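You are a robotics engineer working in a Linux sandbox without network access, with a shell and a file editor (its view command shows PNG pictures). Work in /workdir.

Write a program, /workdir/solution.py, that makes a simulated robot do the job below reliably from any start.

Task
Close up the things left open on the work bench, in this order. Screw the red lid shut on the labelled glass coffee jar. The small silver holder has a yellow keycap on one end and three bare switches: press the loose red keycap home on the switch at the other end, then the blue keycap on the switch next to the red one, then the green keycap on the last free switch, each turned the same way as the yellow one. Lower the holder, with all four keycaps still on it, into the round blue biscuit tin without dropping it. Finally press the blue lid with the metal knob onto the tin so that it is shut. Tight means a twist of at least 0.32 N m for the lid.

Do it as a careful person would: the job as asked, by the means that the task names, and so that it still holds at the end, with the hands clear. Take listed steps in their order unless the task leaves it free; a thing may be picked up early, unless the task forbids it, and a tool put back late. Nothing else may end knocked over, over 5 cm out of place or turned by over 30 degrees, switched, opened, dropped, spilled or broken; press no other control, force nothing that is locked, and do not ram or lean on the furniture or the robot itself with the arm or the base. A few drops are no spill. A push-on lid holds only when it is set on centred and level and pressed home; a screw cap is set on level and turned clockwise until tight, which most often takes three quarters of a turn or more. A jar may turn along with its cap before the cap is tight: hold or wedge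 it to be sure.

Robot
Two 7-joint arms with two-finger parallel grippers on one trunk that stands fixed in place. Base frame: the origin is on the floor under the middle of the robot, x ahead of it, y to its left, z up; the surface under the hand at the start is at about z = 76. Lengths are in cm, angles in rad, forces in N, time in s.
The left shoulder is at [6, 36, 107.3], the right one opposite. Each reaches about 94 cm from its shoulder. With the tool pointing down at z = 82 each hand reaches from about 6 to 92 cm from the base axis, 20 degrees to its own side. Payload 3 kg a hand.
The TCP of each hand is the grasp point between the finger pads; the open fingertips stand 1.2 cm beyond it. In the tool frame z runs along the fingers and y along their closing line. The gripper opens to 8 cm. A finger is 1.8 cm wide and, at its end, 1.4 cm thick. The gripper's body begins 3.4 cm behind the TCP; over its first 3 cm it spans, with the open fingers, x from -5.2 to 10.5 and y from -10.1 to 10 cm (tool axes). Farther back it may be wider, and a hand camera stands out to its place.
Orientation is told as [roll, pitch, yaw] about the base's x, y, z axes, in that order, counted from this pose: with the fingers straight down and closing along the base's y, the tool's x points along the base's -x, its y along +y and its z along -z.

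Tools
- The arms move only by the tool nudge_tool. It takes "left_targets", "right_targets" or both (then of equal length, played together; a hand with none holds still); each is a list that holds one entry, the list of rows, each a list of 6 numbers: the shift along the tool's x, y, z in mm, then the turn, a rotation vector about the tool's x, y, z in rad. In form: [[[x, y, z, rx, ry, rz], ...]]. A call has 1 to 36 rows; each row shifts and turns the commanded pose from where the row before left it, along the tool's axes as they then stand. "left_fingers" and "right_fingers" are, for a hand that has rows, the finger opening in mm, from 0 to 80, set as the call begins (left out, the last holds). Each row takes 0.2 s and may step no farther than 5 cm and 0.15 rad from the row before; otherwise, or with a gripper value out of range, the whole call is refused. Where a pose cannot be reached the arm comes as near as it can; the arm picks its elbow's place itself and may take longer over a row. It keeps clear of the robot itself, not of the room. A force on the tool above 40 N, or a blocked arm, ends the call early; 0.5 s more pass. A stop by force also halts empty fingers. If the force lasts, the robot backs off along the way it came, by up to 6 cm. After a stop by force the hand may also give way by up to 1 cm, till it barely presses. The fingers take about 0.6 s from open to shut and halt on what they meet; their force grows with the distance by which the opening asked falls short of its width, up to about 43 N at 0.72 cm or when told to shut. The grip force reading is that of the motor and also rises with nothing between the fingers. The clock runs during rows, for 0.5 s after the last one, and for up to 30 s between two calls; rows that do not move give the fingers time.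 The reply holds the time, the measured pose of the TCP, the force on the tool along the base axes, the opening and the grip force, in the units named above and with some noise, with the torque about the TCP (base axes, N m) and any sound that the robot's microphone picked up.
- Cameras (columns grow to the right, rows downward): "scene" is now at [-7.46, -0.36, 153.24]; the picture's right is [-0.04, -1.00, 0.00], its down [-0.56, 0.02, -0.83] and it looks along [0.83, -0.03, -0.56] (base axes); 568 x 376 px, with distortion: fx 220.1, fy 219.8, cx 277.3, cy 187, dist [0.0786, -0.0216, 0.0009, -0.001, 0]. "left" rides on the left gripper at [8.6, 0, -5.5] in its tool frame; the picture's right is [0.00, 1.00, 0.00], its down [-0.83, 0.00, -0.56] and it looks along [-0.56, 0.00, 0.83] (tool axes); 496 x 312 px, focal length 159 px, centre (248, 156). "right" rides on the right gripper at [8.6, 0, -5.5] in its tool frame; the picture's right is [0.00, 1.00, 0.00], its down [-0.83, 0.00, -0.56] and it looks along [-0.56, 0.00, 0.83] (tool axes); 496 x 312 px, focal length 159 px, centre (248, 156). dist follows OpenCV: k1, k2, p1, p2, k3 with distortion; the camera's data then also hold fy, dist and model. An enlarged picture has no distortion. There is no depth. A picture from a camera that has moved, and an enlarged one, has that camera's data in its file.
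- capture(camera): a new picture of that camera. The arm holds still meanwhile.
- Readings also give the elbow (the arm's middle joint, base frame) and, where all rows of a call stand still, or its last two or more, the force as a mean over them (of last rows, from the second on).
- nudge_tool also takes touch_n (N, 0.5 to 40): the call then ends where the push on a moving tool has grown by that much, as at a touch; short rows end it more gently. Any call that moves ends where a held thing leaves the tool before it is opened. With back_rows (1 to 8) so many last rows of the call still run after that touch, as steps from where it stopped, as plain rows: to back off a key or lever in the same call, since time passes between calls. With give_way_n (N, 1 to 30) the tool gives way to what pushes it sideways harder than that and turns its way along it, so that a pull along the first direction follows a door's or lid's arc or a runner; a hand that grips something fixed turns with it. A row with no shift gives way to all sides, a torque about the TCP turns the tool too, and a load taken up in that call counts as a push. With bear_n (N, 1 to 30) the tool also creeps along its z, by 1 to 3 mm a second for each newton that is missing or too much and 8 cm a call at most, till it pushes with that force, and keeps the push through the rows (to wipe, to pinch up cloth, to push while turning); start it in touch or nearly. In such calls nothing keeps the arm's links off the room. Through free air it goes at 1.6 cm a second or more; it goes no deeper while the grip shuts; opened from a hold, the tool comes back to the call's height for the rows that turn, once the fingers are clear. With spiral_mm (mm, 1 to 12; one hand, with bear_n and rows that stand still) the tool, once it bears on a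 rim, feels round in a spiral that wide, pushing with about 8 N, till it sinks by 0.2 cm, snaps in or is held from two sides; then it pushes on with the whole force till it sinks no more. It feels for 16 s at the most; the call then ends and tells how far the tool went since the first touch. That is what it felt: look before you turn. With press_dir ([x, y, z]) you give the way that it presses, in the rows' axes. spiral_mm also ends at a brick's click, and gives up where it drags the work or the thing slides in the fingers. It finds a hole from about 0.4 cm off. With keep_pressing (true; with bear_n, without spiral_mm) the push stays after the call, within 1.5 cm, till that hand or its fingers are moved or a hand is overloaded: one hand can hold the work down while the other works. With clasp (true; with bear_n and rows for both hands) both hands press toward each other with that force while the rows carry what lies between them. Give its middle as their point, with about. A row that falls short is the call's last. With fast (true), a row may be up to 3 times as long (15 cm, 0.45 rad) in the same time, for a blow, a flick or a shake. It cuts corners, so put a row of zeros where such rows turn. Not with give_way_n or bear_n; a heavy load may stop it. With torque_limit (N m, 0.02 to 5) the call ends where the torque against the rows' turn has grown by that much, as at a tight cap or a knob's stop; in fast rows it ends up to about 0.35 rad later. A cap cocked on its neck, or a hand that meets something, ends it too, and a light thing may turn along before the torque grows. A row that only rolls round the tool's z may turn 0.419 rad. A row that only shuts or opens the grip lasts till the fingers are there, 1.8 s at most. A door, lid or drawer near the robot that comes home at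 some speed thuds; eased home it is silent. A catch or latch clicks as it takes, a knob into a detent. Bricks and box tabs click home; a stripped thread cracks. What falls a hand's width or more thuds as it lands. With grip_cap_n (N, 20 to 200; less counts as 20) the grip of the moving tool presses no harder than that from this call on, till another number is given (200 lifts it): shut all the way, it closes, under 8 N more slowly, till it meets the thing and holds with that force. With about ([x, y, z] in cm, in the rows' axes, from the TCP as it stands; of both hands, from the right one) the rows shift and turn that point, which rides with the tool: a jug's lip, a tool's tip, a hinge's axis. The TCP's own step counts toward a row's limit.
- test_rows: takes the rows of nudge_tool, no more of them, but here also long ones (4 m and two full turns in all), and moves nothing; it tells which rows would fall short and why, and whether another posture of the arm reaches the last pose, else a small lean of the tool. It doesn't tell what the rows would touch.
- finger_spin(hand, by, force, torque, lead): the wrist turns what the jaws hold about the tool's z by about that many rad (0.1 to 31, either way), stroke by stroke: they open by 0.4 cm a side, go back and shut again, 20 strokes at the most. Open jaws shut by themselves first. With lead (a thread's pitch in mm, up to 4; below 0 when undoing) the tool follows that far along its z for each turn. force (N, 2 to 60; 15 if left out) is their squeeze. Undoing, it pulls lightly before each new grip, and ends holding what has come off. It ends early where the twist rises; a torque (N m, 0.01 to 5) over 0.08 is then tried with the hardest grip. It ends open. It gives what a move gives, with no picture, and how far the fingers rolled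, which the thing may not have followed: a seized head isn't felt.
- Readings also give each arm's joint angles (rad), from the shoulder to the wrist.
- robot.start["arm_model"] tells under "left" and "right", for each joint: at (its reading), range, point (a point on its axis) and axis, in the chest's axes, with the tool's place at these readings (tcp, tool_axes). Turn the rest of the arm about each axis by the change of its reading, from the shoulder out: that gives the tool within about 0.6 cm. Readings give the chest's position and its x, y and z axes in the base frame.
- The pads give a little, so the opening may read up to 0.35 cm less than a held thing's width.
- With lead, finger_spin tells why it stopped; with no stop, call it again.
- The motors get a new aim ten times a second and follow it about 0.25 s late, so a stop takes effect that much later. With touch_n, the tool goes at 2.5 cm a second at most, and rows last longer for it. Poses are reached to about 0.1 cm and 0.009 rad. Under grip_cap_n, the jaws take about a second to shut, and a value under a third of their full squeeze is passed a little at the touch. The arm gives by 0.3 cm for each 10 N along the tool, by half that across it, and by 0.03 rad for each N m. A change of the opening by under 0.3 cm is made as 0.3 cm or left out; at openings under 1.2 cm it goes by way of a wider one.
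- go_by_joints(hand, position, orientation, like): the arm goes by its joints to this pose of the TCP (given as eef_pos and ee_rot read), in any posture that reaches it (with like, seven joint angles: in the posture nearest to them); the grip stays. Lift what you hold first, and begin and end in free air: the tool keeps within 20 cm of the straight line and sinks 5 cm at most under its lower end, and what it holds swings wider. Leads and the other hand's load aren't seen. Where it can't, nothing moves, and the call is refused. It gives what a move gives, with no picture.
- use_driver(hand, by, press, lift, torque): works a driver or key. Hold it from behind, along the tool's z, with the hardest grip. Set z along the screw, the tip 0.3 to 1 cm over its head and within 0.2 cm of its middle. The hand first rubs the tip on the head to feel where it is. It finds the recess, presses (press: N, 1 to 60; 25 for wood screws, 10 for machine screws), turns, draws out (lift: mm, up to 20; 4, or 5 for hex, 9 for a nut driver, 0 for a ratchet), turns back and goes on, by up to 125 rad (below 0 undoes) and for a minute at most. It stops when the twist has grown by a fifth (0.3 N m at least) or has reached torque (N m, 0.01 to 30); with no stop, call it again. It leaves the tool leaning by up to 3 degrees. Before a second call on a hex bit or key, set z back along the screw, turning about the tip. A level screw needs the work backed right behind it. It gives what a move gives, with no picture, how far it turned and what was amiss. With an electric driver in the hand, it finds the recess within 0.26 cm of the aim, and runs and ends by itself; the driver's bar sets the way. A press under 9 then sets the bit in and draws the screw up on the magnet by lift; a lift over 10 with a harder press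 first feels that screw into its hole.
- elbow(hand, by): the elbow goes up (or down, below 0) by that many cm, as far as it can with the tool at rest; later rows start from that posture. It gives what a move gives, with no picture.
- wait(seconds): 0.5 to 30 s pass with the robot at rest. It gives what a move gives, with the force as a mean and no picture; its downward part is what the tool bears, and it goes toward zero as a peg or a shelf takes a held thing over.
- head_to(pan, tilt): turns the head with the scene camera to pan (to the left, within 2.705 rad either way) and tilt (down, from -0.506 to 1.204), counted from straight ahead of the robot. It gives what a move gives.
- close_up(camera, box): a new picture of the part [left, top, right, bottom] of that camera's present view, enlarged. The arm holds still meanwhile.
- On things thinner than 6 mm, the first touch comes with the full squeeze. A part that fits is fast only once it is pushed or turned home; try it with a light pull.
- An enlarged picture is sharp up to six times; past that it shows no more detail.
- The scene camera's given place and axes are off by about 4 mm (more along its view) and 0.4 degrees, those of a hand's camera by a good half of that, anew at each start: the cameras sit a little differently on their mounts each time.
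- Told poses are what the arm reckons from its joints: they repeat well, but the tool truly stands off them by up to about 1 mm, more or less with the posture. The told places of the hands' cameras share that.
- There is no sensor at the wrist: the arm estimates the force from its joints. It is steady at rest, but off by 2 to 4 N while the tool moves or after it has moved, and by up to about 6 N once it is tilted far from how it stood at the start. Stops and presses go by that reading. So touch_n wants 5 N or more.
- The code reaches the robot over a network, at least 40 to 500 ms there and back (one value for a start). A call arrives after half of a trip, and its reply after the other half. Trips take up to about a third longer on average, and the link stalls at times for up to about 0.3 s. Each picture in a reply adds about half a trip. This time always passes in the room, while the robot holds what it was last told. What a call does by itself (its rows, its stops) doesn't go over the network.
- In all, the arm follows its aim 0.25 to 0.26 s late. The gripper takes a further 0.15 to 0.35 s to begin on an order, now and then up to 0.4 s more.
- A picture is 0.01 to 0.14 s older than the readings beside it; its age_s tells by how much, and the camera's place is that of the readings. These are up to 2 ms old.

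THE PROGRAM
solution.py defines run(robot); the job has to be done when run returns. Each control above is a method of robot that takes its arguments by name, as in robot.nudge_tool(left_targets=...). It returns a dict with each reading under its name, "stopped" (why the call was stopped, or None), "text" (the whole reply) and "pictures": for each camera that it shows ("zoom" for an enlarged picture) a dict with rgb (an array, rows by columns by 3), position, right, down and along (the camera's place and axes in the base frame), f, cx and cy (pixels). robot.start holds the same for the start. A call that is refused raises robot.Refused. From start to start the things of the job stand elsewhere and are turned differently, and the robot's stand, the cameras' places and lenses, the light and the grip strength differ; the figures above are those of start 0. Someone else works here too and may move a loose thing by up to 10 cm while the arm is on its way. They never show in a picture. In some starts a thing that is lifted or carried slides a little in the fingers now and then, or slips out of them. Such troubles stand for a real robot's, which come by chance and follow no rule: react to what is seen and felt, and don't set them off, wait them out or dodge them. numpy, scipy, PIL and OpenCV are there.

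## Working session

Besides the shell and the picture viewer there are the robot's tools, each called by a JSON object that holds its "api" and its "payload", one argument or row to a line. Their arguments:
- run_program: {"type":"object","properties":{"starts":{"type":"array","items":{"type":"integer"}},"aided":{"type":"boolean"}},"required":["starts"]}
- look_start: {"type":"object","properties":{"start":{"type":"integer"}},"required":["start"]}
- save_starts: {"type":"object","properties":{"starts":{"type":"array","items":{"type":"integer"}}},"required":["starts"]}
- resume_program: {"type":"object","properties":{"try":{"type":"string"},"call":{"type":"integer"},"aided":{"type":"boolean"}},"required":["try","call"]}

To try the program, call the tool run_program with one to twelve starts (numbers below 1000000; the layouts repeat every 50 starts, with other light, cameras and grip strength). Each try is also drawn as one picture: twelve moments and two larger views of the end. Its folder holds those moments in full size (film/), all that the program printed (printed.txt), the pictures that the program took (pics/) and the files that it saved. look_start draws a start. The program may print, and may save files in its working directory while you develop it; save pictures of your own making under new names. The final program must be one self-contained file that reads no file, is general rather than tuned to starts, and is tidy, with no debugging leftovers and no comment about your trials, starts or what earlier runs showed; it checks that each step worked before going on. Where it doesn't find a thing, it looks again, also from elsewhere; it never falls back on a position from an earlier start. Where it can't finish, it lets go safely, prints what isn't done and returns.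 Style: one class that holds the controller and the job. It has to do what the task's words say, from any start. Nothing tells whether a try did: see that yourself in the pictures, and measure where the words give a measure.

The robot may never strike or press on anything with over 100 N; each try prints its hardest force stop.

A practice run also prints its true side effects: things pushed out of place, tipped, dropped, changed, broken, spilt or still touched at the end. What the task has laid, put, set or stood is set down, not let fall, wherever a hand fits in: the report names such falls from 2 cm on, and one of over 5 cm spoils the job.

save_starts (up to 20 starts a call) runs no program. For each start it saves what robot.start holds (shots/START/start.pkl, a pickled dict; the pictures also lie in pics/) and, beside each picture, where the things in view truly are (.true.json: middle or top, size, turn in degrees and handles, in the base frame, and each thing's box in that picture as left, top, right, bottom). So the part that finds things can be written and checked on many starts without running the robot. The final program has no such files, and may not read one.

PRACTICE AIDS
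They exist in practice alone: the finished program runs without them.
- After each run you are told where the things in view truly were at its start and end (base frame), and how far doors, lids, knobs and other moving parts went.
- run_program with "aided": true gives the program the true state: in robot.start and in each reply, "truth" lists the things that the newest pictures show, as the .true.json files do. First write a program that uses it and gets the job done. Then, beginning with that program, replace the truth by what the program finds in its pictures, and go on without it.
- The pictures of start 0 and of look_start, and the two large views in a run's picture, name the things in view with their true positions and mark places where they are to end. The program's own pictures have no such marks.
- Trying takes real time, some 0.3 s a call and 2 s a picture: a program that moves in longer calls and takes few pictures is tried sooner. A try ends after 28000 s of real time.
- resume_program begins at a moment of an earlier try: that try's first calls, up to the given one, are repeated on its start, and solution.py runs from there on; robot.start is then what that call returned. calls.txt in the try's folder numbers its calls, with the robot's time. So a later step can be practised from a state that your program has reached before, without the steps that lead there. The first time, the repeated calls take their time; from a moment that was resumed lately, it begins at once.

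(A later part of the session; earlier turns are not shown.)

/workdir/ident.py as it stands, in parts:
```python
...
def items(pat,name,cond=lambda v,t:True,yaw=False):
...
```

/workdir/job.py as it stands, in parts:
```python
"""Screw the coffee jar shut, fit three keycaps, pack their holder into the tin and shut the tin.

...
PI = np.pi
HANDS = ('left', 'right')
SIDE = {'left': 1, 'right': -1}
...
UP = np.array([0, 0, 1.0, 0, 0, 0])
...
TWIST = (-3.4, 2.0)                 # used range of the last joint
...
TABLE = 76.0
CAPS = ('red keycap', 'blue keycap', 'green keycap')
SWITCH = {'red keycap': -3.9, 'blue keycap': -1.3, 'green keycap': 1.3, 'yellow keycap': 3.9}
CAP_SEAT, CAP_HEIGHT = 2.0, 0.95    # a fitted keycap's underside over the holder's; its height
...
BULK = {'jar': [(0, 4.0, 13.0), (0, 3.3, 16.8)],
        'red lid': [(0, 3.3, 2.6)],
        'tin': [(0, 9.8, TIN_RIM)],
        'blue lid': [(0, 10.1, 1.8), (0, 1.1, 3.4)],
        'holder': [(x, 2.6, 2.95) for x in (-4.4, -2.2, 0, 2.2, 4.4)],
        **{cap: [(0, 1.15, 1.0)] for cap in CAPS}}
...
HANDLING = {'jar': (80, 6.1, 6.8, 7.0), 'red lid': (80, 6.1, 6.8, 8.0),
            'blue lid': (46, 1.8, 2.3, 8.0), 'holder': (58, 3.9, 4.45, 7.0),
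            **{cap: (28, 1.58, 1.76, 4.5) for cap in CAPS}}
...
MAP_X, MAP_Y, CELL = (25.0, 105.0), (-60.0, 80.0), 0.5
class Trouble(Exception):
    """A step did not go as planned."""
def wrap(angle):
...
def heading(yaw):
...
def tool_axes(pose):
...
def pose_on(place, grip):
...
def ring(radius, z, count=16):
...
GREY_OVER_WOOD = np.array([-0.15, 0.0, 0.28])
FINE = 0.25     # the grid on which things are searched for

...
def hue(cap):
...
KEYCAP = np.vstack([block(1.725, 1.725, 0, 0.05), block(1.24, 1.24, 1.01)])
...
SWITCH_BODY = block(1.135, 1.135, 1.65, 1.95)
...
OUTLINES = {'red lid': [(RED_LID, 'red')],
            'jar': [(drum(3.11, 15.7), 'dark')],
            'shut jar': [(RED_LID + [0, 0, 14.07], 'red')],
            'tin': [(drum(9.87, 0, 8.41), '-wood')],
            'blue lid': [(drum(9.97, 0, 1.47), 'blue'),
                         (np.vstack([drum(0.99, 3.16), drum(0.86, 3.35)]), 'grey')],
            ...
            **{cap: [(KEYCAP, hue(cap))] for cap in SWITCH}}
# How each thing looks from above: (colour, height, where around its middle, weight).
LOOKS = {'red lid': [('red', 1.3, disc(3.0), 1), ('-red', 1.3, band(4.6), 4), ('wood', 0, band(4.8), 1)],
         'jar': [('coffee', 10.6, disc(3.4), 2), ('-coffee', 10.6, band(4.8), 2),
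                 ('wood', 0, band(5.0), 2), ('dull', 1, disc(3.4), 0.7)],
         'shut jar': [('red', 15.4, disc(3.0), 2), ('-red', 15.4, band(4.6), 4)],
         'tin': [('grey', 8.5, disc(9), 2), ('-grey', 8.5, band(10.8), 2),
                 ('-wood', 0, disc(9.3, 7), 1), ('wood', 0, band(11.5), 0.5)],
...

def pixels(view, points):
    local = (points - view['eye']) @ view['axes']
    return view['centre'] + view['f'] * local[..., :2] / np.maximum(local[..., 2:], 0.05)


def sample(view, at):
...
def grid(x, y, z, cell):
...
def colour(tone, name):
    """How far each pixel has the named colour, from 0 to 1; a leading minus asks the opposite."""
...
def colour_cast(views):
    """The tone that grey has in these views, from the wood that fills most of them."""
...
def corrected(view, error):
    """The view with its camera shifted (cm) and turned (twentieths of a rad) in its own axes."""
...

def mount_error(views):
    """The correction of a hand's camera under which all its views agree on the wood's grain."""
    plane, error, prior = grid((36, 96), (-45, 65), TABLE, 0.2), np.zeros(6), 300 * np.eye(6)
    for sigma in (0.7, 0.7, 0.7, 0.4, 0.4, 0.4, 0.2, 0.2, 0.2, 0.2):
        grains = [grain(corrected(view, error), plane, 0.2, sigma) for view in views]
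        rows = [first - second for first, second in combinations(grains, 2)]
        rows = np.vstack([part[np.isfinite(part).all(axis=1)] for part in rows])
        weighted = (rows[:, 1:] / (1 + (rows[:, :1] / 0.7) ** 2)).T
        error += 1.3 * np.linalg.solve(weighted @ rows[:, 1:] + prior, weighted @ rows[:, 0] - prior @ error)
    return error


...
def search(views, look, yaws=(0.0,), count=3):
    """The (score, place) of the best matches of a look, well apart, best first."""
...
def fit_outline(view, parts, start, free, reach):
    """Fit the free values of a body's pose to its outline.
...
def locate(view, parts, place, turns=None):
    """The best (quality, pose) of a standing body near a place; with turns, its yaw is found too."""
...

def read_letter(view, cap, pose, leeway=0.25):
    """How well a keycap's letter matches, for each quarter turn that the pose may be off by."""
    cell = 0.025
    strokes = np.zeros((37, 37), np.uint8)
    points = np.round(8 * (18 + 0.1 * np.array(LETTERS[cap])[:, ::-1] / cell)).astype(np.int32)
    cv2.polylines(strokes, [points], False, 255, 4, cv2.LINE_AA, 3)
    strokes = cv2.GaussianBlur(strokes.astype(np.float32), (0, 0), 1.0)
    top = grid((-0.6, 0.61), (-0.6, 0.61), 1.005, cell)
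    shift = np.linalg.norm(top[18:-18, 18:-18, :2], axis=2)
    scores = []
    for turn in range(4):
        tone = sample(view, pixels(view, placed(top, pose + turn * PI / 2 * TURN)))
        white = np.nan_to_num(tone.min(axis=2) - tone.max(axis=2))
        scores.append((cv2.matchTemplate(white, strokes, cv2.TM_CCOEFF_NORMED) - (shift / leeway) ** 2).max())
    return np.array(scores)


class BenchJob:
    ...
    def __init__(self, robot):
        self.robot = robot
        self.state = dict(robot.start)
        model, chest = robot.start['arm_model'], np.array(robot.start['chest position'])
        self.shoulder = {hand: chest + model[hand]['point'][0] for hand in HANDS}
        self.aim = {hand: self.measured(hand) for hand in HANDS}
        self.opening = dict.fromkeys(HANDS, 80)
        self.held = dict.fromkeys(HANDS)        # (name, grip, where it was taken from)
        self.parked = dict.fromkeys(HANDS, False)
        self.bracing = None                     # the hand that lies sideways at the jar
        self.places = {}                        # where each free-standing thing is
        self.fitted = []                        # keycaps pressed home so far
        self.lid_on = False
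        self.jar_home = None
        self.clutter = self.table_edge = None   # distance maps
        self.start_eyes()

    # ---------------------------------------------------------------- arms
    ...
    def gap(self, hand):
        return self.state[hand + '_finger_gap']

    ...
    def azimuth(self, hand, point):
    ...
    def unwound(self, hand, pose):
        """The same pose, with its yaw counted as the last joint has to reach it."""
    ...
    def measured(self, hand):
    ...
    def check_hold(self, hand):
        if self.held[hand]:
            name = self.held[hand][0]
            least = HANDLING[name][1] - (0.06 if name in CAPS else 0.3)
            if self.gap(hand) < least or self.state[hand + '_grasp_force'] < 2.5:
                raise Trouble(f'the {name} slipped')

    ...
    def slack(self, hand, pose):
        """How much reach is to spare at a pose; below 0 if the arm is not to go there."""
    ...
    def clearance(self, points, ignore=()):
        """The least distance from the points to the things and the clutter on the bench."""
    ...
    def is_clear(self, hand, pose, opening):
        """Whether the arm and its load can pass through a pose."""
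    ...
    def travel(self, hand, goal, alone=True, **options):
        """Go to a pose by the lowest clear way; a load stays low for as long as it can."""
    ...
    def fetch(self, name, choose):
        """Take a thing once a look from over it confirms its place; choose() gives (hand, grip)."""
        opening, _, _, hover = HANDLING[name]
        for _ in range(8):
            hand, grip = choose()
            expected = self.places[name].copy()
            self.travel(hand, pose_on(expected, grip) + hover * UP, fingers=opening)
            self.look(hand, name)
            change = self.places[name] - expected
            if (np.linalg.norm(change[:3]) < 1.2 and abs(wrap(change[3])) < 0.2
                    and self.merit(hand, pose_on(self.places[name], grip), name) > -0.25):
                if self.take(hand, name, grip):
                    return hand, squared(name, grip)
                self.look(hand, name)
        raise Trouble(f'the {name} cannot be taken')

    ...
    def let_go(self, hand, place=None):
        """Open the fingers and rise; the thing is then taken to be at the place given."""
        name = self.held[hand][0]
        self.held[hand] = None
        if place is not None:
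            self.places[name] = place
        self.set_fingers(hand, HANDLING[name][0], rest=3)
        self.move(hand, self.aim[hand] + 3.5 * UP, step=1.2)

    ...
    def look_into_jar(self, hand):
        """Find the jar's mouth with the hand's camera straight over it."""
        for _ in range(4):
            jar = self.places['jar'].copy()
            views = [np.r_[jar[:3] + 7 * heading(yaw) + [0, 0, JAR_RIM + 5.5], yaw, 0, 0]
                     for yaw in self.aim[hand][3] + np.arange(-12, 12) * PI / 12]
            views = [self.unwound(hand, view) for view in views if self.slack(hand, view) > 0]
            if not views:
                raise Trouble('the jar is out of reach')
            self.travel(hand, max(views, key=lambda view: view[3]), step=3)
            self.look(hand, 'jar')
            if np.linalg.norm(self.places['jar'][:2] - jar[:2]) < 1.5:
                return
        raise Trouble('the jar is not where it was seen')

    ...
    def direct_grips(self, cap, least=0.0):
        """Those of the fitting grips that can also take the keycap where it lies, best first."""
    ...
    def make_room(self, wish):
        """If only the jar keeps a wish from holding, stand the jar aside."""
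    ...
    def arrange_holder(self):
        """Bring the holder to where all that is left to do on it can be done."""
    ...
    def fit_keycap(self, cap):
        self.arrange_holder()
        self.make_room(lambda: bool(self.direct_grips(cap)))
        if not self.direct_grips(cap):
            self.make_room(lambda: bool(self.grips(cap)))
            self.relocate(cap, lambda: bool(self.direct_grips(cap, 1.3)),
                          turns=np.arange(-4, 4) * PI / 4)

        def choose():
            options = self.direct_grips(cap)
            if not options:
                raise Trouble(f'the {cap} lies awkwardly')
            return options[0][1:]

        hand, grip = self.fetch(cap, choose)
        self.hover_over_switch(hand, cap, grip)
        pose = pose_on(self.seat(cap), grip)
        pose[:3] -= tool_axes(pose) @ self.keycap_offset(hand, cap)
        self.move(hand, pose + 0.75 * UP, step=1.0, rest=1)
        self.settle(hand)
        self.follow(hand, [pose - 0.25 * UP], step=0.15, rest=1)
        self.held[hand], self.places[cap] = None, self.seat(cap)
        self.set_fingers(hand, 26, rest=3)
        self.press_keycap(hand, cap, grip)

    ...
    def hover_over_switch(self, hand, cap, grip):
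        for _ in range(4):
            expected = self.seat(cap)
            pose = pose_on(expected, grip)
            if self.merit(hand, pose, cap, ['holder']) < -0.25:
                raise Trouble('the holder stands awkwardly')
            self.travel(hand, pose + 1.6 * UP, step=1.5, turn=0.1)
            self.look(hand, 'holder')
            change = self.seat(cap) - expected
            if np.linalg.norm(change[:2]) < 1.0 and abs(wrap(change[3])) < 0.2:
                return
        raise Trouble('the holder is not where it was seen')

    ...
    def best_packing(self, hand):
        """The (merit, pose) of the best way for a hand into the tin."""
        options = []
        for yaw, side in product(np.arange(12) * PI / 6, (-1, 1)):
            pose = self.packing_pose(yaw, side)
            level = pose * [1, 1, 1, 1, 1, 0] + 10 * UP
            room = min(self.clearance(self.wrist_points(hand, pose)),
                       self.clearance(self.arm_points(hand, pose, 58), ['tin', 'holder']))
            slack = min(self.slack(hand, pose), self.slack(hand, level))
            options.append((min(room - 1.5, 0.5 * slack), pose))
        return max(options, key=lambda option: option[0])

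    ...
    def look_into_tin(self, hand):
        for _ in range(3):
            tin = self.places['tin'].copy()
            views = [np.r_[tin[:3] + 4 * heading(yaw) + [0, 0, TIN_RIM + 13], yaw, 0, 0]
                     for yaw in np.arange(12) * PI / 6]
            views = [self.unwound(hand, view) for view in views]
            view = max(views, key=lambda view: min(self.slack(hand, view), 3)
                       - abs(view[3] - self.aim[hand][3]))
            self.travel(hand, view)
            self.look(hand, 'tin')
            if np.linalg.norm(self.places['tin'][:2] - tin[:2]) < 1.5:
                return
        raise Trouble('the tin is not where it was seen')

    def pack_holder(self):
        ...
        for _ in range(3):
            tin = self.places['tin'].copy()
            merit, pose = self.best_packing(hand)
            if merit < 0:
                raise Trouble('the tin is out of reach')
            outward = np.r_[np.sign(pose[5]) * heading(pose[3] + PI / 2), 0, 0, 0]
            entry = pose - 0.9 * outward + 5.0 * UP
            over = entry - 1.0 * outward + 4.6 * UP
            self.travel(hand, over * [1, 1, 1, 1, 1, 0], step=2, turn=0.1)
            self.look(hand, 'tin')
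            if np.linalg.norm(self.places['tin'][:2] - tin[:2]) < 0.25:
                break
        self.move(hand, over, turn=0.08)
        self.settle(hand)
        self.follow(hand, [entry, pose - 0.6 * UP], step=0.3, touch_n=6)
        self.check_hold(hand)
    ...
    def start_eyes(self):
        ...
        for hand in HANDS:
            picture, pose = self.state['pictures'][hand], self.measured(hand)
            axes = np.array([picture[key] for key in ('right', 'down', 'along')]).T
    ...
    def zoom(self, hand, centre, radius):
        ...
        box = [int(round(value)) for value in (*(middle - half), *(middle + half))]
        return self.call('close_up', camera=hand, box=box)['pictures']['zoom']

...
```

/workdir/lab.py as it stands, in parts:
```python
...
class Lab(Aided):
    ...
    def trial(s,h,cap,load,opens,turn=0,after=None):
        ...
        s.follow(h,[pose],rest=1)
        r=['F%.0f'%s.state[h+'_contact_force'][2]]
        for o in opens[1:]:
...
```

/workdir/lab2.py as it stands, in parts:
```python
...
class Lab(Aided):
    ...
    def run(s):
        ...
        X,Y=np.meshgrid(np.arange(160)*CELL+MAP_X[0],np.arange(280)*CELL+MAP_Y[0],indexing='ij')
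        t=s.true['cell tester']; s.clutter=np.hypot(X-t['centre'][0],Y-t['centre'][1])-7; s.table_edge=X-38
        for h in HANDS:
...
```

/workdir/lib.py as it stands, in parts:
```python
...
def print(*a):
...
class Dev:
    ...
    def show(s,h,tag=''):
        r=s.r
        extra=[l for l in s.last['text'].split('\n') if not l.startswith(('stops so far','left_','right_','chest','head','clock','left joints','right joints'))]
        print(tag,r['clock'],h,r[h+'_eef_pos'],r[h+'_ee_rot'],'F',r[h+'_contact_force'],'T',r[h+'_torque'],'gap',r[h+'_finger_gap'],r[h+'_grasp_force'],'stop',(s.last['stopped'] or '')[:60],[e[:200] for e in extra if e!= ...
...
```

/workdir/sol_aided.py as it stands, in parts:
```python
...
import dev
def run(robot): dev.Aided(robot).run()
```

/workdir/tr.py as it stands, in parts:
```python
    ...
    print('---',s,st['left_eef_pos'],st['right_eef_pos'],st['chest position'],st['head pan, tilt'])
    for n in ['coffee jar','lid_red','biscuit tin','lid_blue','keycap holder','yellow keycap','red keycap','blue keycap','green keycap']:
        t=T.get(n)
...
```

```bash
cd /workdir && cat > parts/60_eyes.py <<'E'
    # ------------------------------------------------------------- cameras

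    def view(self, hand, picture, load=True):
        """The view in a picture just taken by a hand's camera; with load, what it holds is blanked."""
        view = corrected({'eye': np.array(picture['position']), 'axes': camera_axes(picture), 'f': picture['f'],
                          'centre': np.array([picture['cx'], picture['cy']]) - 0.5}, self.mount_error[hand])
        pose, half = self.measured(hand), self.gap(hand) / 2
        covers = [list(product([1.9], (-20, 20), (-3.9, -9)))]
        covers += [[(x, side * (half + out), z) for x in (-1, 1) for out, z in FINGER_PROFILE] for side in (-1, 1)]
        if load and self.held[hand]:
            name, grip, _ = self.held[hand]
            body = np.vstack([[shift, 0, 0] + ring(radius, z) for shift, radius, height in BULK[name]
                              for z in (-0.1, height + 0.2)])
            on_thing = pose_on(np.zeros(4), grip)
            covers.append((body - on_thing[:3]) @ tool_axes(on_thing))
        view['tone'] = np.log(cv2.GaussianBlur(picture['rgb'].astype(np.float32), (0, 0), 0.6) + 4) - self.cast[hand]
        covered = np.zeros(view['tone'].shape[:2], np.uint8)
        for cover in covers:
            at = np.clip(pixels(view, pose[:3] + cover @ tool_axes(pose).T), -3e4, 3e4)
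            cv2.fillConvexPoly(covered, cv2.convexHull(at.astype(np.int32)), 1)
        view['tone'][covered > 0] = np.nan
        return view

    def capture(self, hand):
        return self.view(hand, self.call('capture', camera=hand)['pictures'][hand])

    def zoom(self, hand, centre, radius, load=True):
        """An enlarged view of a ball of this centre and radius."""
        pose, lens = self.measured(hand), self.robot.start['pictures'][hand]
        offset, axes = self.mount[hand]
        x, y, z = axes.T @ (tool_axes(pose).T @ (centre - pose[:3]) - offset)
        height, width = lens['rgb'].shape[:2]
        half = np.array([width / height, 1]) * np.clip(radius * lens['f'] / max(z, 1), height / 12, height / 2)
        middle = np.array([lens['cx'], lens['cy']]) + lens['f'] * np.array([x, y]) / max(z, 1)
        middle = np.clip(middle, half, [width, height] - half)
        box = [int(round(value)) for value in (*(middle - half), *(middle + half))]
        return self.view(hand, self.call('close_up', camera=hand, box=box)['pictures']['zoom'], load)

    def overview(self, hand):
        """Views of the bench from above, with the hand turned and shifted between them."""
        near, far = ((56, 17), (54, 40)) if hand == 'left' else ((58, -4), (56, -22))
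        views = []
        for (x, y), height, turn in ((far, 30, 0), (far, 30, 2.7), (near, 24, 2.9),
                                     (near, 24, 1.45), (near, 24, 0), (near, 24, -1.45)):
            self.travel(hand, [x, y, TABLE + height, -SIDE[hand] * turn, 0, 0], rest=2)
            views.append(self.capture(hand))
        return views

    def low_views(self, hand):
        """Views from close over a free spot amid the work, the hand turning about its axis."""
        middle = np.mean([self.places[name][:2] for name in (*CAPS, 'holder', 'red lid')], axis=0)
        spots = sorted(product(range(-16, 17, 2), range(-24, 25, 2), (6, 9, 13, 21)),
                       key=lambda spot: np.hypot(spot[0], spot[1]) + 6 * spot[2])
        for x, y, height in spots:
            spot = np.r_[middle + [x, y], TABLE + height]
            poses = [np.r_[spot, self.azimuth(hand, spot) + SIDE[hand] * twist, 0, 0]
                     for twist in np.linspace(TWIST[1] - 0.3, TWIST[0] + 0.3, 10)]
            if all(self.slack(hand, pose) > 0 and self.is_clear(hand, pose, 80) for pose in poses):
                for pose in poses[::3]:
                    self.travel(hand, pose, rest=3)
                    yield self.capture(hand)
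                return

    def calibrate(self, hand, views):
        """Refine how a hand's camera sits and takes colours; gives the views thus corrected."""
        cast = colour_cast(views[:6])
        views = [{**view, 'tone': view['tone'] - cast} for view in views]
        error = mount_error(views)
        self.cast[hand] += cast
        self.mount_error[hand] += error
        return [corrected(view, error) for view in views]

    def survey(self):
        """Calibrate the hands' cameras and find everything that the job needs."""
        views = {hand: self.calibrate(hand, self.overview(hand)) for hand in HANDS}
        self.find_things([*views['left'], *views['right']])
        for hand in HANDS[::-1]:
            self.calibrate(hand, [*views[hand], *self.low_views(hand)])
        self.jar_home = self.places['jar'].copy()
        self.inspect('holder', self.read_legend)

    def look_around(self):
        self.find_things([view for hand in HANDS for view in self.overview(hand)])

    def find_things(self, views):
        """Take the things' rough places, and the map of what else is on the bench, from views."""
        self.places = {}
        if not self.lid_on:
            (_, lid), (score, _) = (search(views, LOOKS[name])[0] for name in ('red lid', 'shut jar'))
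            self.lid_on = score > 0.4
        for name in BULK:
            if name in self.fitted or name == 'red lid' and self.lid_on or name in self.packed:
                continue
            look = LOOKS['shut jar' if name == 'jar' and self.lid_on else name]
            self.places[name] = search(views, look, np.arange(36) * PI / 18 if name == 'holder' else [0])[0][1]
        self.map_bench(views)

    def map_bench(self, views):
        """Map how far each point is from the table's edge and from things that are not the job's."""
        plane = grid(MAP_X, MAP_Y, TABLE, CELL)
        wood = np.fmax.reduce([colour(sample(view, pixels(view, plane)), 'wood') for view in views]) > 0.5
        labels, _ = ndimage.label(ndimage.binary_opening(wood, np.ones((5, 5))))
        cells = np.argwhere(labels == 1 + np.bincount(labels.ravel())[1:].argmax()).astype(np.int32)
        table = cv2.fillConvexPoly(np.zeros(wood.shape, np.uint8), cv2.convexHull(cells[:, ::-1].copy()), 1)
        self.table_edge = CELL * ndimage.distance_transform_edt(table)
        other = (self.table_edge > 1.5) & ~wood
        for name, place in self.places.items():
            for shift, radius, _ in BULK[name]:
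                other &= np.linalg.norm(plane - place[:3] - shift * heading(place[3]), axis=2) > radius + 1.0
        other = ndimage.binary_opening(other, np.ones((3, 3)))
        other = ndimage.binary_fill_holes(ndimage.binary_closing(other, np.ones((5, 5))))
        self.clutter = CELL * ndimage.distance_transform_edt(~other) - 0.5

    def outline(self, name):
        if name == 'jar' and self.lid_on:
            return OUTLINES['shut jar']
        if name == 'holder':
            return OUTLINES[name] + [(KEYCAP + [x, 0, CAP_SEAT], hue(cap))
                                     if cap in self.fitted or cap not in CAPS else (SWITCH_BODY + [x, 0, 0], 'dark')
                                     for cap, x in SWITCH.items()]
        return OUTLINES[name]

    def look(self, hand, name):
        """Measure the place of a thing that is near the hand and about where it is taken to be."""
        height, radius, least = SIGHT[name]
        place = self.places[name]
        view = self.zoom(hand, place[:3] + [0, 0, height], radius)
        turns = (0, 0.4, 0.8, 1.2) if name in CAPS else (0, 0.1, -0.1) if name == 'holder' else None
        quality, pose = locate(view, self.outline(name), place, turns)
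        if quality < least:
            raise Trouble(f'the {name} is not where it was')
        if name in CAPS:
            scores = read_letter(view, name, pose)
            if scores.max() < 0.6:
                raise Trouble(f'the {name} does not show its letter')
            pose[3] = wrap(pose[3] + scores.argmax() * PI / 2)
        self.places[name] = pose[:4]

    def read_legend(self, hand):
        """See which way the yellow keycap is turned on the holder."""
        holder = self.places['holder']
        pose = np.r_[holder[:3] + SWITCH['yellow keycap'] * heading(holder[3]) + [0, 0, CAP_SEAT], holder[3], 0, 0]
        scores = read_letter(self.zoom(hand, pose[:3] + [0, 0, 0.5], 2.0), 'yellow keycap', pose, leeway=0.6)
        if scores.max() < 0.6:
            raise Trouble('the yellow keycap cannot be read')
        self.legend_turn = scores.argmax() * PI / 2

    def inspect(self, name, then=lambda hand: None):
        """Go over a thing to measure it, from another side if it cannot be made out."""
        place, (opening, _, _, hover) = self.places[name], HANDLING[name]
        options = []
        for hand, turn, more in product(HANDS, range(8), (0, 3, 7, 13)):
            pose = self.unwound(hand, pose_on(place, (0, SIGHT[name][0] + hover + more, turn * PI / 4, 0)))
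            if self.slack(hand, pose) > 0 and self.is_clear(hand, pose, opening):
                eye = pose[:3] + tool_axes(pose) @ self.mount[hand][0]
                hidden = self.clearance(np.linspace(place[:3] + [0, 0, 1], eye, 10), [name]) < 0.5
                cost = more + 20 * hidden + 2 * self.parked[hand] + 0.3 * abs(pose[3] - self.aim[hand][3])
                options.append((cost + 2 * abs(np.sin(turn * PI / 4 + PI / 2)) * (name == 'holder'), hand, pose))
        why = Trouble(f'the {name} is out of reach')
        for _, hand, pose in sorted(options, key=lambda option: option[0])[:3]:
            self.travel(hand, pose, fingers=opening, rest=2)
            try:
                self.look(hand, name)
                return then(hand)
            except Trouble as trouble:
                why = trouble
        raise why

    def in_hand(self, hand, radius, free):
        """The fit's quality, and how far the held thing is off its grip: along the tool's axes, and in roll."""
        name, grip, _ = self.held[hand]
        pose = self.measured(hand)
        meant = np.r_[pose[:3] - [0, 0, grip[1]], pose[3], 0, 0]
        view = self.zoom(hand, meant[:3] + [0, 0, SIGHT[name][0]], radius, load=False)
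        quality, found = fit_outline(view, OUTLINES[name], meant, free, 0.15 * radius)
        return quality, tool_axes(pose).T @ (found - meant)[:3], found[5]

    def lid_offset(self, hand):
        quality, offset, _ = self.in_hand(hand, 5.0, (0, 1, 2))
        return offset * [1, 0, 0] if quality > 0.6 else np.zeros(3)

    def keycap_offset(self, hand, cap):
        quality, offset, _ = self.in_hand(hand, 1.8, (0, 1, 2, 5))
        return np.zeros(3)
E
python3 - <<'E'
import re
s=open('/workdir/parts/05_pictures.py').read()
s=s.replace('''def pixels(view''','''def camera_axes(picture):
    return np.array([picture[key] for key in ('right', 'down', 'along')]).T


def pixels(view''',1)
s=s.replace('''# How each thing looks from above''','''# How each thing is looked at: the height and the radius of the part shown, and the least quality of a fit.
SIGHT = {'red lid': (1.3, 5.0, 0.5), 'jar': (15.7, 5.0, 0.42), 'tin': (8.5, 12.0, 0.28),
         'blue lid': (2.0, 11.0, 0.35), 'holder': (2.0, 7.5, 0.55), **{cap: (0.6, 2.2, 0.55) for cap in CAPS}}
# How each thing looks from above''',1)
s=s.replace('''FINE = 0.25 ''','''FINGER_PROFILE = ((-0.05, 1.3), (1.5, 1.3), (2.1, -1), (-0.05, -1.3), (3, -3.6), (0.3, -3.6))
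FINE = 0.25 ''',1)
open('/workdir/parts/05_pictures.py','w').write(s)
s=open('/workdir/parts/10_arms.py').read()
s=s.replace('''        self.jar_home = None
        self.clutter = self.table_edge = None   # distance maps
        self.start_eyes()
''','''        self.packed = []                        # what is inside the tin
        self.jar_home = None
        self.legend_turn = 0.0                  # of the yellow keycap on the holder
        self.clutter = self.table_edge = np.full((2, 2), 99.0)      # distance maps
        self.cast = {hand: np.zeros(3, np.float32) for hand in HANDS}
        self.mount_error = {hand: np.zeros(6) for hand in HANDS}
        self.mount = {}                         # each camera's place and axes in its tool's frame
        for hand in HANDS:
            picture, axes = robot.start['pictures'][hand], tool_axes(self.aim[hand])
            self.mount[hand] = axes.T @ (picture['position'] - self.aim[hand][:3]), axes.T @ camera_axes(picture)
''')
open('/workdir/parts/10_arms.py','w').write(s)
s=open('/workdir/parts/40_caps.py').read()
s=s.replace('''        self.arrange_holder()
        self.make_room(lambda: bool(self.direct_grips(cap)))
''','''        self.arrange_holder()
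        self.inspect(cap)
        self.make_room(lambda: bool(self.direct_grips(cap)))
''')
open('/workdir/parts/40_caps.py','w').write(s)
s=open('/workdir/parts/50_tin.py').read()
s=s.replace('''        self.held[hand] = None
        for opening in (44, 50):''','''        self.held[hand] = None
        self.packed.append('holder')
        for opening in (44, 50):''')
s=s.replace('''product(np.arange(12) * PI / 6, (-1, 1))''','''product(np.arange(12) * PI / 6, (1,))''')
open('/workdir/parts/50_tin.py','w').write(s)
s=open('/workdir/parts/20_plan.py').read()
s=s.replace("hover * UP, fingers=opening)","hover * UP, fingers=opening, rest=2)")
open('/workdir/parts/20_plan.py','w').write(s)
s=open('/workdir/parts/30_jar.py').read()
s=s.replace("key=lambda view: view[3]), step=3)","key=lambda view: view[3]), step=3, rest=2)")
open('/workdir/parts/30_jar.py','w').write(s)
s=open('/workdir/parts/40_caps.py').read()
s=s.replace("pose + 1.6 * UP, step=1.5, turn=0.1)","pose + 1.6 * UP, step=1.5, turn=0.1, rest=2)")
open('/workdir/parts/40_caps.py','w').write(s)
s=open('/workdir/parts/50_tin.py').read()
s=s.replace("self.travel(hand, view)","self.travel(hand, view, rest=2)").replace("step=2, turn=0.1)\n            self.look","step=2, turn=0.1, rest=2)\n            self.look")
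open('/workdir/parts/50_tin.py','w').write(s)
E
cp dev.py dev_old.py
cat > dev.py <<'E'
"""Development wrapper: logging, picture saving and truth (for the log only)."""
import pickle, builtins, traceback, time, sys
import numpy as np, cv2
import job
from job import *
np.set_printoptions(precision=2,suppress=True,linewidth=220)
def log(*a):
    with open('log.txt','a') as f: f.write(' '.join(str(x) for x in a)+'\n')
NAMES={'coffee jar':'jar','biscuit tin':'tin','keycap holder':'holder'}
def tname(t):
    n=t['name']
    if n=='lid': return 'red lid' if t['size'][0]<12 else 'blue lid'
    return NAMES.get(n,n)
def quiet(*a):
    log('PRINT',*a)
    if a[0]!='done:': builtins.print(*a)
job.print=quiet
def spy(name,fmt):
    f=getattr(job,name)
    def g(*a,**k):
        r=f(*a,**k); log('     ',name,fmt(r,*a)); return r
    setattr(job,name,g)
spy('locate',lambda r,*a:'q %.2f %s'%r)
spy('read_letter',lambda r,*a:r)
spy('mount_error',lambda r,*a:r)
spy('search',lambda r,v,look,*a:str([k for k in LOOKS if LOOKS[k] is look])+' '.join('%.2f %s'%(s,p[[0,1,3]]) for s,p in r))
class Logged(BenchJob):
    def __init__(s,robot):
        s.n=0; s.true={}; s.touched=set()
        super().__init__(robot); s.note(robot.start)
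    def note(s,r):
        for h in HANDS:
            if s.held[h]: s.touched.add(s.held[h][0])
        for t in r.get('truth',[]):
            if 'size' in t:
                n=tname(t); old=s.true.get(n); s.true[n]=t
                if old and (n in BULK or n=='cell tester') and n not in s.touched and not (n=='red lid' and s.lid_on) and n not in s.fitted:
                    if np.linalg.norm(np.subtract(old['centre'],t['centre']))>.3: log('DRIFT',n,old['centre'],old['yaw'],'->',t['centre'],t['yaw'],'tilt',t['tilt'])
                s.touched.discard(n)
    def call(s,name,**kw):
        try: r=super().call(name,**kw)
        except Exception as e: log('REFUSED',name,e); raise
        s.n+=1; s.note(r); st=s.state
        f=sys._getframe(1); chain=[]; tag=''
        while f and len(chain)<3:
            if f.f_code.co_name not in('follow','move','call','<lambda>','wrapped','attempt','run','<module>','capture','zoom','<listcomp>','<dictcomp>') and not f.f_code.co_filename.endswith('dev.py'):
                chain.append(f.f_code.co_name)
                if not tag: tag={'overview':'survey','low_views':'low','look':f.f_locals.get('name'),'in_hand':'held%s'%f.f_locals.get('name')}.get(chain[-1],chain[-1].replace('_',''))
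            f=f.f_back
        if name in('capture','close_up'):
            for k,p in r['pictures'].items():
                p=dict(p); p['camera']=h=kw['camera']; p['tag']=tag; p['truth']={tname(t):t for t in r.get('truth',[]) if 'size' in t}
                p['state']={k:v for k,v in st.items() if k not in('pictures','arm_model','text','truth')}
                p['places']={k:np.array(v) for k,v in s.places.items()}; p['held']=dict(s.held); p['fitted']=list(s.fitted); p['lid_on']=s.lid_on; p['chain']=chain
                p['cal']=(s.cast[h].copy(),s.mount_error[h].copy())
                ok,png=cv2.imencode('.png',p.pop('rgb')[...,::-1]); p['png']=png
                pickle.dump(p,open('p%03d_%s_%s_%s.pkl'%(s.n,kw['camera'],'z' if name=='close_up' else 'w',tag.replace(' ','')),'wb'))
            log('%3d'%s.n,name,kw['camera'],tag); return r
        h=kw.get('hand') or ('left' if 'left_targets' in kw else 'right')
        ex=[l[:110] for l in r['text'].split('\n') if l and not l.startswith(('stops so far','left_','right_','chest','head','clock','left joints','right joints'))]
        held=s.held[h] and s.true.get(s.held[h][0])
        log('%3d %5.1f'%(s.n,st['clock']),h[0],'<'.join(chain),s.measured(h),'F',st[h+'_contact_force'],'Tz',st[h+'_torque'][2],'g',st[h+'_finger_gap'],st[h+'_grasp_force'],
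            (held['centre'],held['tilt']) if held and 'truth' in r else '',ex or '')
        return r
    def attempt(s,step,tries):
        def wrapped():
            try: step()
            except Trouble as e: log('TROUBLE',e); raise
        return super().attempt(wrapped,min(tries,4))
    def err(s,name):
        t=s.true.get(name); p=s.places.get(name)
        if t and p is not None: return '%s %s yaw %.3f tilt %s'%(name,p[:2]-t['centre'][:2],wrap(p[3]-np.radians(t['yaw'])) if name in CAPS+('holder',) else 0,t['tilt'])
    def look(s,hand,name,*a,**k):
        try: return super().look(hand,name,*a,**k)
        finally: log('      ERR',hand,s.err(name))
    def find_things(s,views):
        try: super().find_things(views)
        finally:
            log('      FOUND',[s.err(n) for n in s.places]); pickle.dump((s.clutter,s.table_edge,s.places),open('map%03d.pkl'%s.n,'wb'))
    def in_hand(s,hand,*a):
        r=super().in_hand(hand,*a); name,grip,_=s.held[hand]; pose=s.measured(hand); t=s.true.get(name)
        log('      INHAND',name,'q %.2f'%r[0],r[1],'roll %.3f'%r[2],t and ('true',tool_axes(pose).T@(np.array(t['centre'])-pose[:3]),t['tilt']))
        return r
E
cat > solution.py <<'E'
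import dev
def run(robot):
    dev.Logged(robot).run()
E
cp solution.py sol_dev.py; sh build.sh; python3 -c "import dev"; rm -f log.txt
```

```text
(no output)
```

{"api": "run_program", "payload": {
  "starts": [0,3],
  "aided": true
}}

```text
start 0: the program crashed; ended at 0 s after 0 calls; force stops 0; side effects: none; picture: runs/032_start0/film.png
truly, at the start (base frame, cm): coffee jar middle [53.9, 33.1, 84.1], turned 173.0 degrees; keycap holder middle [71.3, 8.0, 77.0], turned -10.0 degrees; biscuit tin middle [70.0, -17.0, 80.2], turned -90.0 degrees; lid middle [49.0, 24.0, 77.3], turned -90.0 degrees; lid middle [50.5, -6.0, 77.7], turned -90.0 degrees; blue keycap middle [61.0, 20.0, 76.5], turned 0.0 degrees; spare direction pad middle [58.1, -47.1, 80.3], slid to -0.0 (shut 0.0, open 0.2); spare blue thumb stick middle [57.2, -49.0, 81.1], turned to 0.0 degrees (shut 0.0, open 22.0); green keycap middle [69.0, 0.0, 76.5], turned 0.0 degrees; spare back bumper middle [60.5, -48.0, 79.8], slid to -0.0 (shut 0.0, open 0.1); red keycap middle [69.0, 20.0, 76.5], turned 0.0 degrees; game controller middle [55.9, -52.0, 78.2], turned -90.0 degrees; spare orange thumb stick middle [57.2, -54.7, 81.1], turned to 0.0 degrees (shut 0.0, open 22.0); test button middle [75.0, 36.2, 78.1], slid to -0.0 (shut 0.0, open 0.2); cell tester middle [75.0, 34.0, 77.8], turned -90.0 degrees; yellow keycap middle [75.1, 7.3, 78.5], turned -10.0 degrees
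truly, at the end (base frame, cm): coffee jar middle [53.9, 33.1, 84.1], turned 173.0 degrees; keycap holder middle [71.3, 8.0, 77.0], turned -10.0 degrees; biscuit tin middle [70.0, -17.0, 80.2], turned -90.0 degrees; lid middle [49.0, 24.0, 77.3], turned -90.0 degrees; lid middle [50.5, -6.0, 77.7], turned -90.0 degrees; blue keycap middle [61.0, 20.0, 76.5], turned 0.0 degrees; spare direction pad middle [58.1, -47.1, 80.3], slid to -0.0 (shut 0.0, open 0.2); spare blue thumb stick middle [57.2, -49.0, 81.1], turned to 0.0 degrees (shut 0.0, open 22.0); green keycap middle [69.0, 0.0, 76.5], turned 0.0 degrees; spare back bumper middle [60.5, -48.0, 79.8], slid to -0.0 (shut 0.0, open 0.1); red keycap middle [69.0, 20.0, 76.5], turned 0.0 degrees; game controller middle [55.9, -52.0, 78.2], turned -90.0 degrees; spare orange thumb stick middle [57.2, -54.7, 81.1], turned to 0.0 degrees (shut 0.0, open 22.0); test button middle [75.0, 36.2, 78.1], slid to -0.0 (shut 0.0, open 0.2); cell tester middle [75.0, 34.0, 77.8], turned -90.0 degrees; yellow keycap middle [75.1, 7.3, 78.5], turned -10.0 degrees
truly, parts that move: spare direction pad slides from 0 (shut) to 2 (open) mm: -0 at the start, -0 to -0 on the way, -0 at the end; spare blue thumb stick turns from 0 (shut) to 22 (open) degrees: 0 at the start, 0 to 0 on the way, 0 at the end; spare back bumper slides from 0 (shut) to 1 (open) mm: -0 at the start, -0 to -0 on the way, -0 at the end; spare orange thumb stick turns from 0 (shut) to 22 (open) degrees: 0 at the start, 0 to 0 on the way, 0 at the end; test button slides from 0 (shut) to 2 (open) mm: -0 at the start, -0 to -0 on the way, -0 at the end
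Traceback (most recent call last):
  File "solution.py", line 1, in <module>
    import dev
ModuleNotFoundError: No module named 'dev'

start 3: the program crashed; ended at 0 s after 0 calls; force stops 0; side effects: none; picture: runs/032_start3/film.png
truly, at the start (base frame, cm): coffee jar middle [58.9, 44.8, 84.1], turned 124.0 degrees; keycap holder middle [68.9, 6.1, 77.0], turned -127.0 degrees; biscuit tin middle [70.0, -22.0, 80.2], turned -90.0 degrees; lid middle [49.0, 19.0, 77.3], turned -90.0 degrees; blue keycap middle [61.0, 15.0, 76.5], turned 0.0 degrees; red keycap middle [69.0, 15.0, 76.5], turned 0.0 degrees; lid middle [50.5, -11.0, 77.7], turned -90.0 degrees; cell tester middle [75.0, 29.0, 77.8], turned -90.0 degrees; yellow keycap middle [66.5, 3.0, 78.5], turned -127.0 degrees; charger switch middle [77.0, 41.6, 78.9], turned to 10.0 degrees (shut 10.0, open -10.0); green keycap middle [69.0, -5.0, 76.5], turned 0.0 degrees
truly, at the end (base frame, cm): coffee jar middle [58.9, 44.8, 84.1], turned 124.0 degrees; keycap holder middle [68.9, 6.1, 77.0], turned -127.0 degrees; biscuit tin middle [70.0, -22.0, 80.2], turned -90.0 degrees; lid middle [49.0, 19.0, 77.3], turned -90.0 degrees; blue keycap middle [61.0, 15.0, 76.5], turned 0.0 degrees; red keycap middle [69.0, 15.0, 76.5], turned 0.0 degrees; lid middle [50.5, -11.0, 77.7], turned -90.0 degrees; cell tester middle [75.0, 29.0, 77.8], turned -90.0 degrees; yellow keycap middle [66.5, 3.0, 78.5], turned -127.0 degrees; charger switch middle [77.0, 41.6, 78.9], turned to 10.0 degrees (shut 10.0, open -10.0); green keycap middle [69.0, -5.0, 76.5], turned 0.0 degrees
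truly, parts that move: charger switch turns from 10 (shut) to -10 (open) degrees: 10 at the start, 10 to 10 on the way, 10 at the end
Traceback (most recent call last):
  File "solution.py", line 1, in <module>
    import dev
ModuleNotFoundError: No module named 'dev'
```

```bash
cd /workdir && cat sol_aided.py; sed 's/dev.Aided/dev.Logged/' sol_aided.py > sol_dev.py; cp sol_dev.py solution.py; cat solution.py
```

```text
import sys; sys.path.insert(0,'/workdir')
import dev
def run(robot): dev.Aided(robot).run()
import sys; sys.path.insert(0,'/workdir')
import dev
def run(robot): dev.Logged(robot).run()
```

{"api": "run_program", "payload": {
  "starts": [0,3],
  "aided": true
}}

```text
start 0: the program ran to its end; ended at 84 s after 40 calls; force stops 0; side effects: none; picture: runs/033_start0/film.png
truly, at the start (base frame, cm): coffee jar middle [53.9, 33.1, 84.1], turned 173.0 degrees; keycap holder middle [71.3, 8.0, 77.0], turned -10.0 degrees; biscuit tin middle [70.0, -17.0, 80.2], turned -90.0 degrees; lid middle [49.0, 24.0, 77.3], turned -90.0 degrees; lid middle [50.5, -6.0, 77.7], turned -90.0 degrees; blue keycap middle [61.0, 20.0, 76.5], turned 0.0 degrees; spare direction pad middle [58.1, -47.1, 80.3], slid to -0.0 (shut 0.0, open 0.2); spare blue thumb stick middle [57.2, -49.0, 81.1], turned to 0.0 degrees (shut 0.0, open 22.0); green keycap middle [69.0, 0.0, 76.5], turned 0.0 degrees; spare back bumper middle [60.5, -48.0, 79.8], slid to -0.0 (shut 0.0, open 0.1); red keycap middle [69.0, 20.0, 76.5], turned 0.0 degrees; game controller middle [55.9, -52.0, 78.2], turned -90.0 degrees; spare orange thumb stick middle [57.2, -54.7, 81.1], turned to 0.0 degrees (shut 0.0, open 22.0); test button middle [75.0, 36.2, 78.1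], slid to -0.0 (shut 0.0, open 0.2); cell tester middle [75.0, 34.0, 77.8], turned -90.0 degrees; yellow keycap middle [75.1, 7.3, 78.5], turned -10.0 degrees
truly, at the end (base frame, cm): coffee jar middle [53.9, 33.1, 84.1], turned 173.0 degrees; keycap holder middle [71.3, 8.0, 77.0], turned -10.0 degrees; biscuit tin middle [70.0, -17.0, 80.2], turned -90.0 degrees; blue keycap middle [61.0, 20.0, 76.5], turned 0.0 degrees; red keycap middle [69.0, 20.0, 76.5], turned 0.0 degrees; yellow keycap middle [75.1, 7.3, 78.5], turned -10.0 degrees; green keycap middle [69.0, 0.0, 76.5], turned 0.0 degrees; lid middle [49.0, 24.0, 77.3], turned -90.0 degrees; cell tester middle [75.0, 34.0, 77.8], turned -90.0 degrees; test button middle [75.0, 36.2, 78.1], slid to -0.0 (shut 0.0, open 0.2); lid middle [50.5, -6.0, 77.7], turned -90.0 degrees; rechargeable cell middle [91.6, 31.0, 76.9], turned 7.0 degrees; coin cell middle [96.0, 12.0, 76.9], turned -90.0 degrees; rechargeable cell middle [91.2, 33.9, 76.9], turned 7.0 degrees; cell tray middle [91.0, 35.5, 76.5], turned -83.0 degrees; rechargeable cell middle [90.9, 36.8, 76.9], turned 7.0 degrees
truly, parts that move: spare direction pad slides from 0 (shut) to 2 (open) mm: -0 at the start, -0 to -0 on the way, -0 at the end; spare blue thumb stick turns from 0 (shut) to 22 (open) degrees: 0 at the start, 0 to 0 on the way, 0 at the end; spare back bumper slides from 0 (shut) to 1 (open) mm: -0 at the start, -0 to -0 on the way, -0 at the end; spare orange thumb stick turns from 0 (shut) to 22 (open) degrees: 0 at the start, 0 to 0 on the way, 0 at the end; test button slides from 0 (shut) to 2 (open) mm: -0 at the start, -0 to -0 on the way, -0 at the end; spare next bumper slides from 0 (shut) to 1 (open) mm: -0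 at the start, -0 to -0 on the way, -0 at the end; charger switch turns from 10 (shut) to -10 (open) degrees: 10 at the start, 10 to 10 on the way, 10 at the end; kitchen scale tare button slides from 0 (shut) to 2 (open) mm: -0 at the start, -0 to -0 on the way, -0 at the end
trouble: no clear way for the right hand
trouble: no clear way for the right hand
trouble: no clear way for the right hand
trouble: no clear way for the right hand
not done: finding the things
not done: screwing the jar shut
not done: fitting the red keycap
not done: fitting the blue keycap
not done: fitting the green keycap
not done: lowering the holder into the tin
not done: shutting the tin
not done: standing the jar back

start 3: the program ran to its end; ended at 499 s after 252 calls; force stops 0; side effects: none; picture: runs/033_start3/film.png
truly, at the start (base frame, cm): coffee jar middle [58.9, 44.8, 84.1], turned 124.0 degrees; keycap holder middle [68.9, 6.1, 77.0], turned -127.0 degrees; biscuit tin middle [70.0, -22.0, 80.2], turned -90.0 degrees; lid middle [49.0, 19.0, 77.3], turned -90.0 degrees; blue keycap middle [61.0, 15.0, 76.5], turned 0.0 degrees; red keycap middle [69.0, 15.0, 76.5], turned 0.0 degrees; lid middle [50.5, -11.0, 77.7], turned -90.0 degrees; cell tester middle [75.0, 29.0, 77.8], turned -90.0 degrees; yellow keycap middle [66.5, 3.0, 78.5], turned -127.0 degrees; charger switch middle [77.0, 41.6, 78.9], turned to 10.0 degrees (shut 10.0, open -10.0); green keycap middle [69.0, -5.0, 76.5], turned 0.0 degrees
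truly, at the end (base frame, cm): coffee jar middle [58.9, 44.4, 84.1], turned 84.0 degrees; keycap holder middle [69.4, -18.1, 77.4], turned 0.0 degrees; biscuit tin middle [70.1, -22.5, 80.2], turned -90.0 degrees; lid middle [58.9, 44.4, 91.3], turned 67.0 degrees; cross screwdriver middle [45.0, -60.0, 77.5], turned -90.0 degrees; game controller middle [55.9, -57.0, 78.2], turned -90.0 degrees
truly, parts that move: charger switch turns from 10 (shut) to -10 (open) degrees: 10 at the start, 10 to 10 on the way, 10 at the end; spare blue thumb stick turns from 0 (shut) to 22 (open) degrees: 0 at the start, 0 to 0 on the way, 0 at the end; spare direction pad slides from 0 (shut) to 2 (open) mm: -0 at the start, -0 to -0 on the way, -0 at the end; spare orange thumb stick turns from 0 (shut) to 22 (open) degrees: 0 at the start, 0 to 0 on the way, 0 at the end; test button slides from 0 (shut) to 2 (open) mm: -0 at the start, -0 to -0 on the way, -0 at the end; spare back bumper slides from 0 (shut) to 1 (open) mm: -0 at the start, -0 to -0 on the way, -0 at the end; tester bay spring slides from 0 (shut) to 3 (open) mm: -0 at the start, -0 to -0 on the way, -0 at the end; charger bay one spring slides from 0 (shut) to 3 (open) mm: -0 at the start, -0 to -0 on the way, -0 at the end
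```

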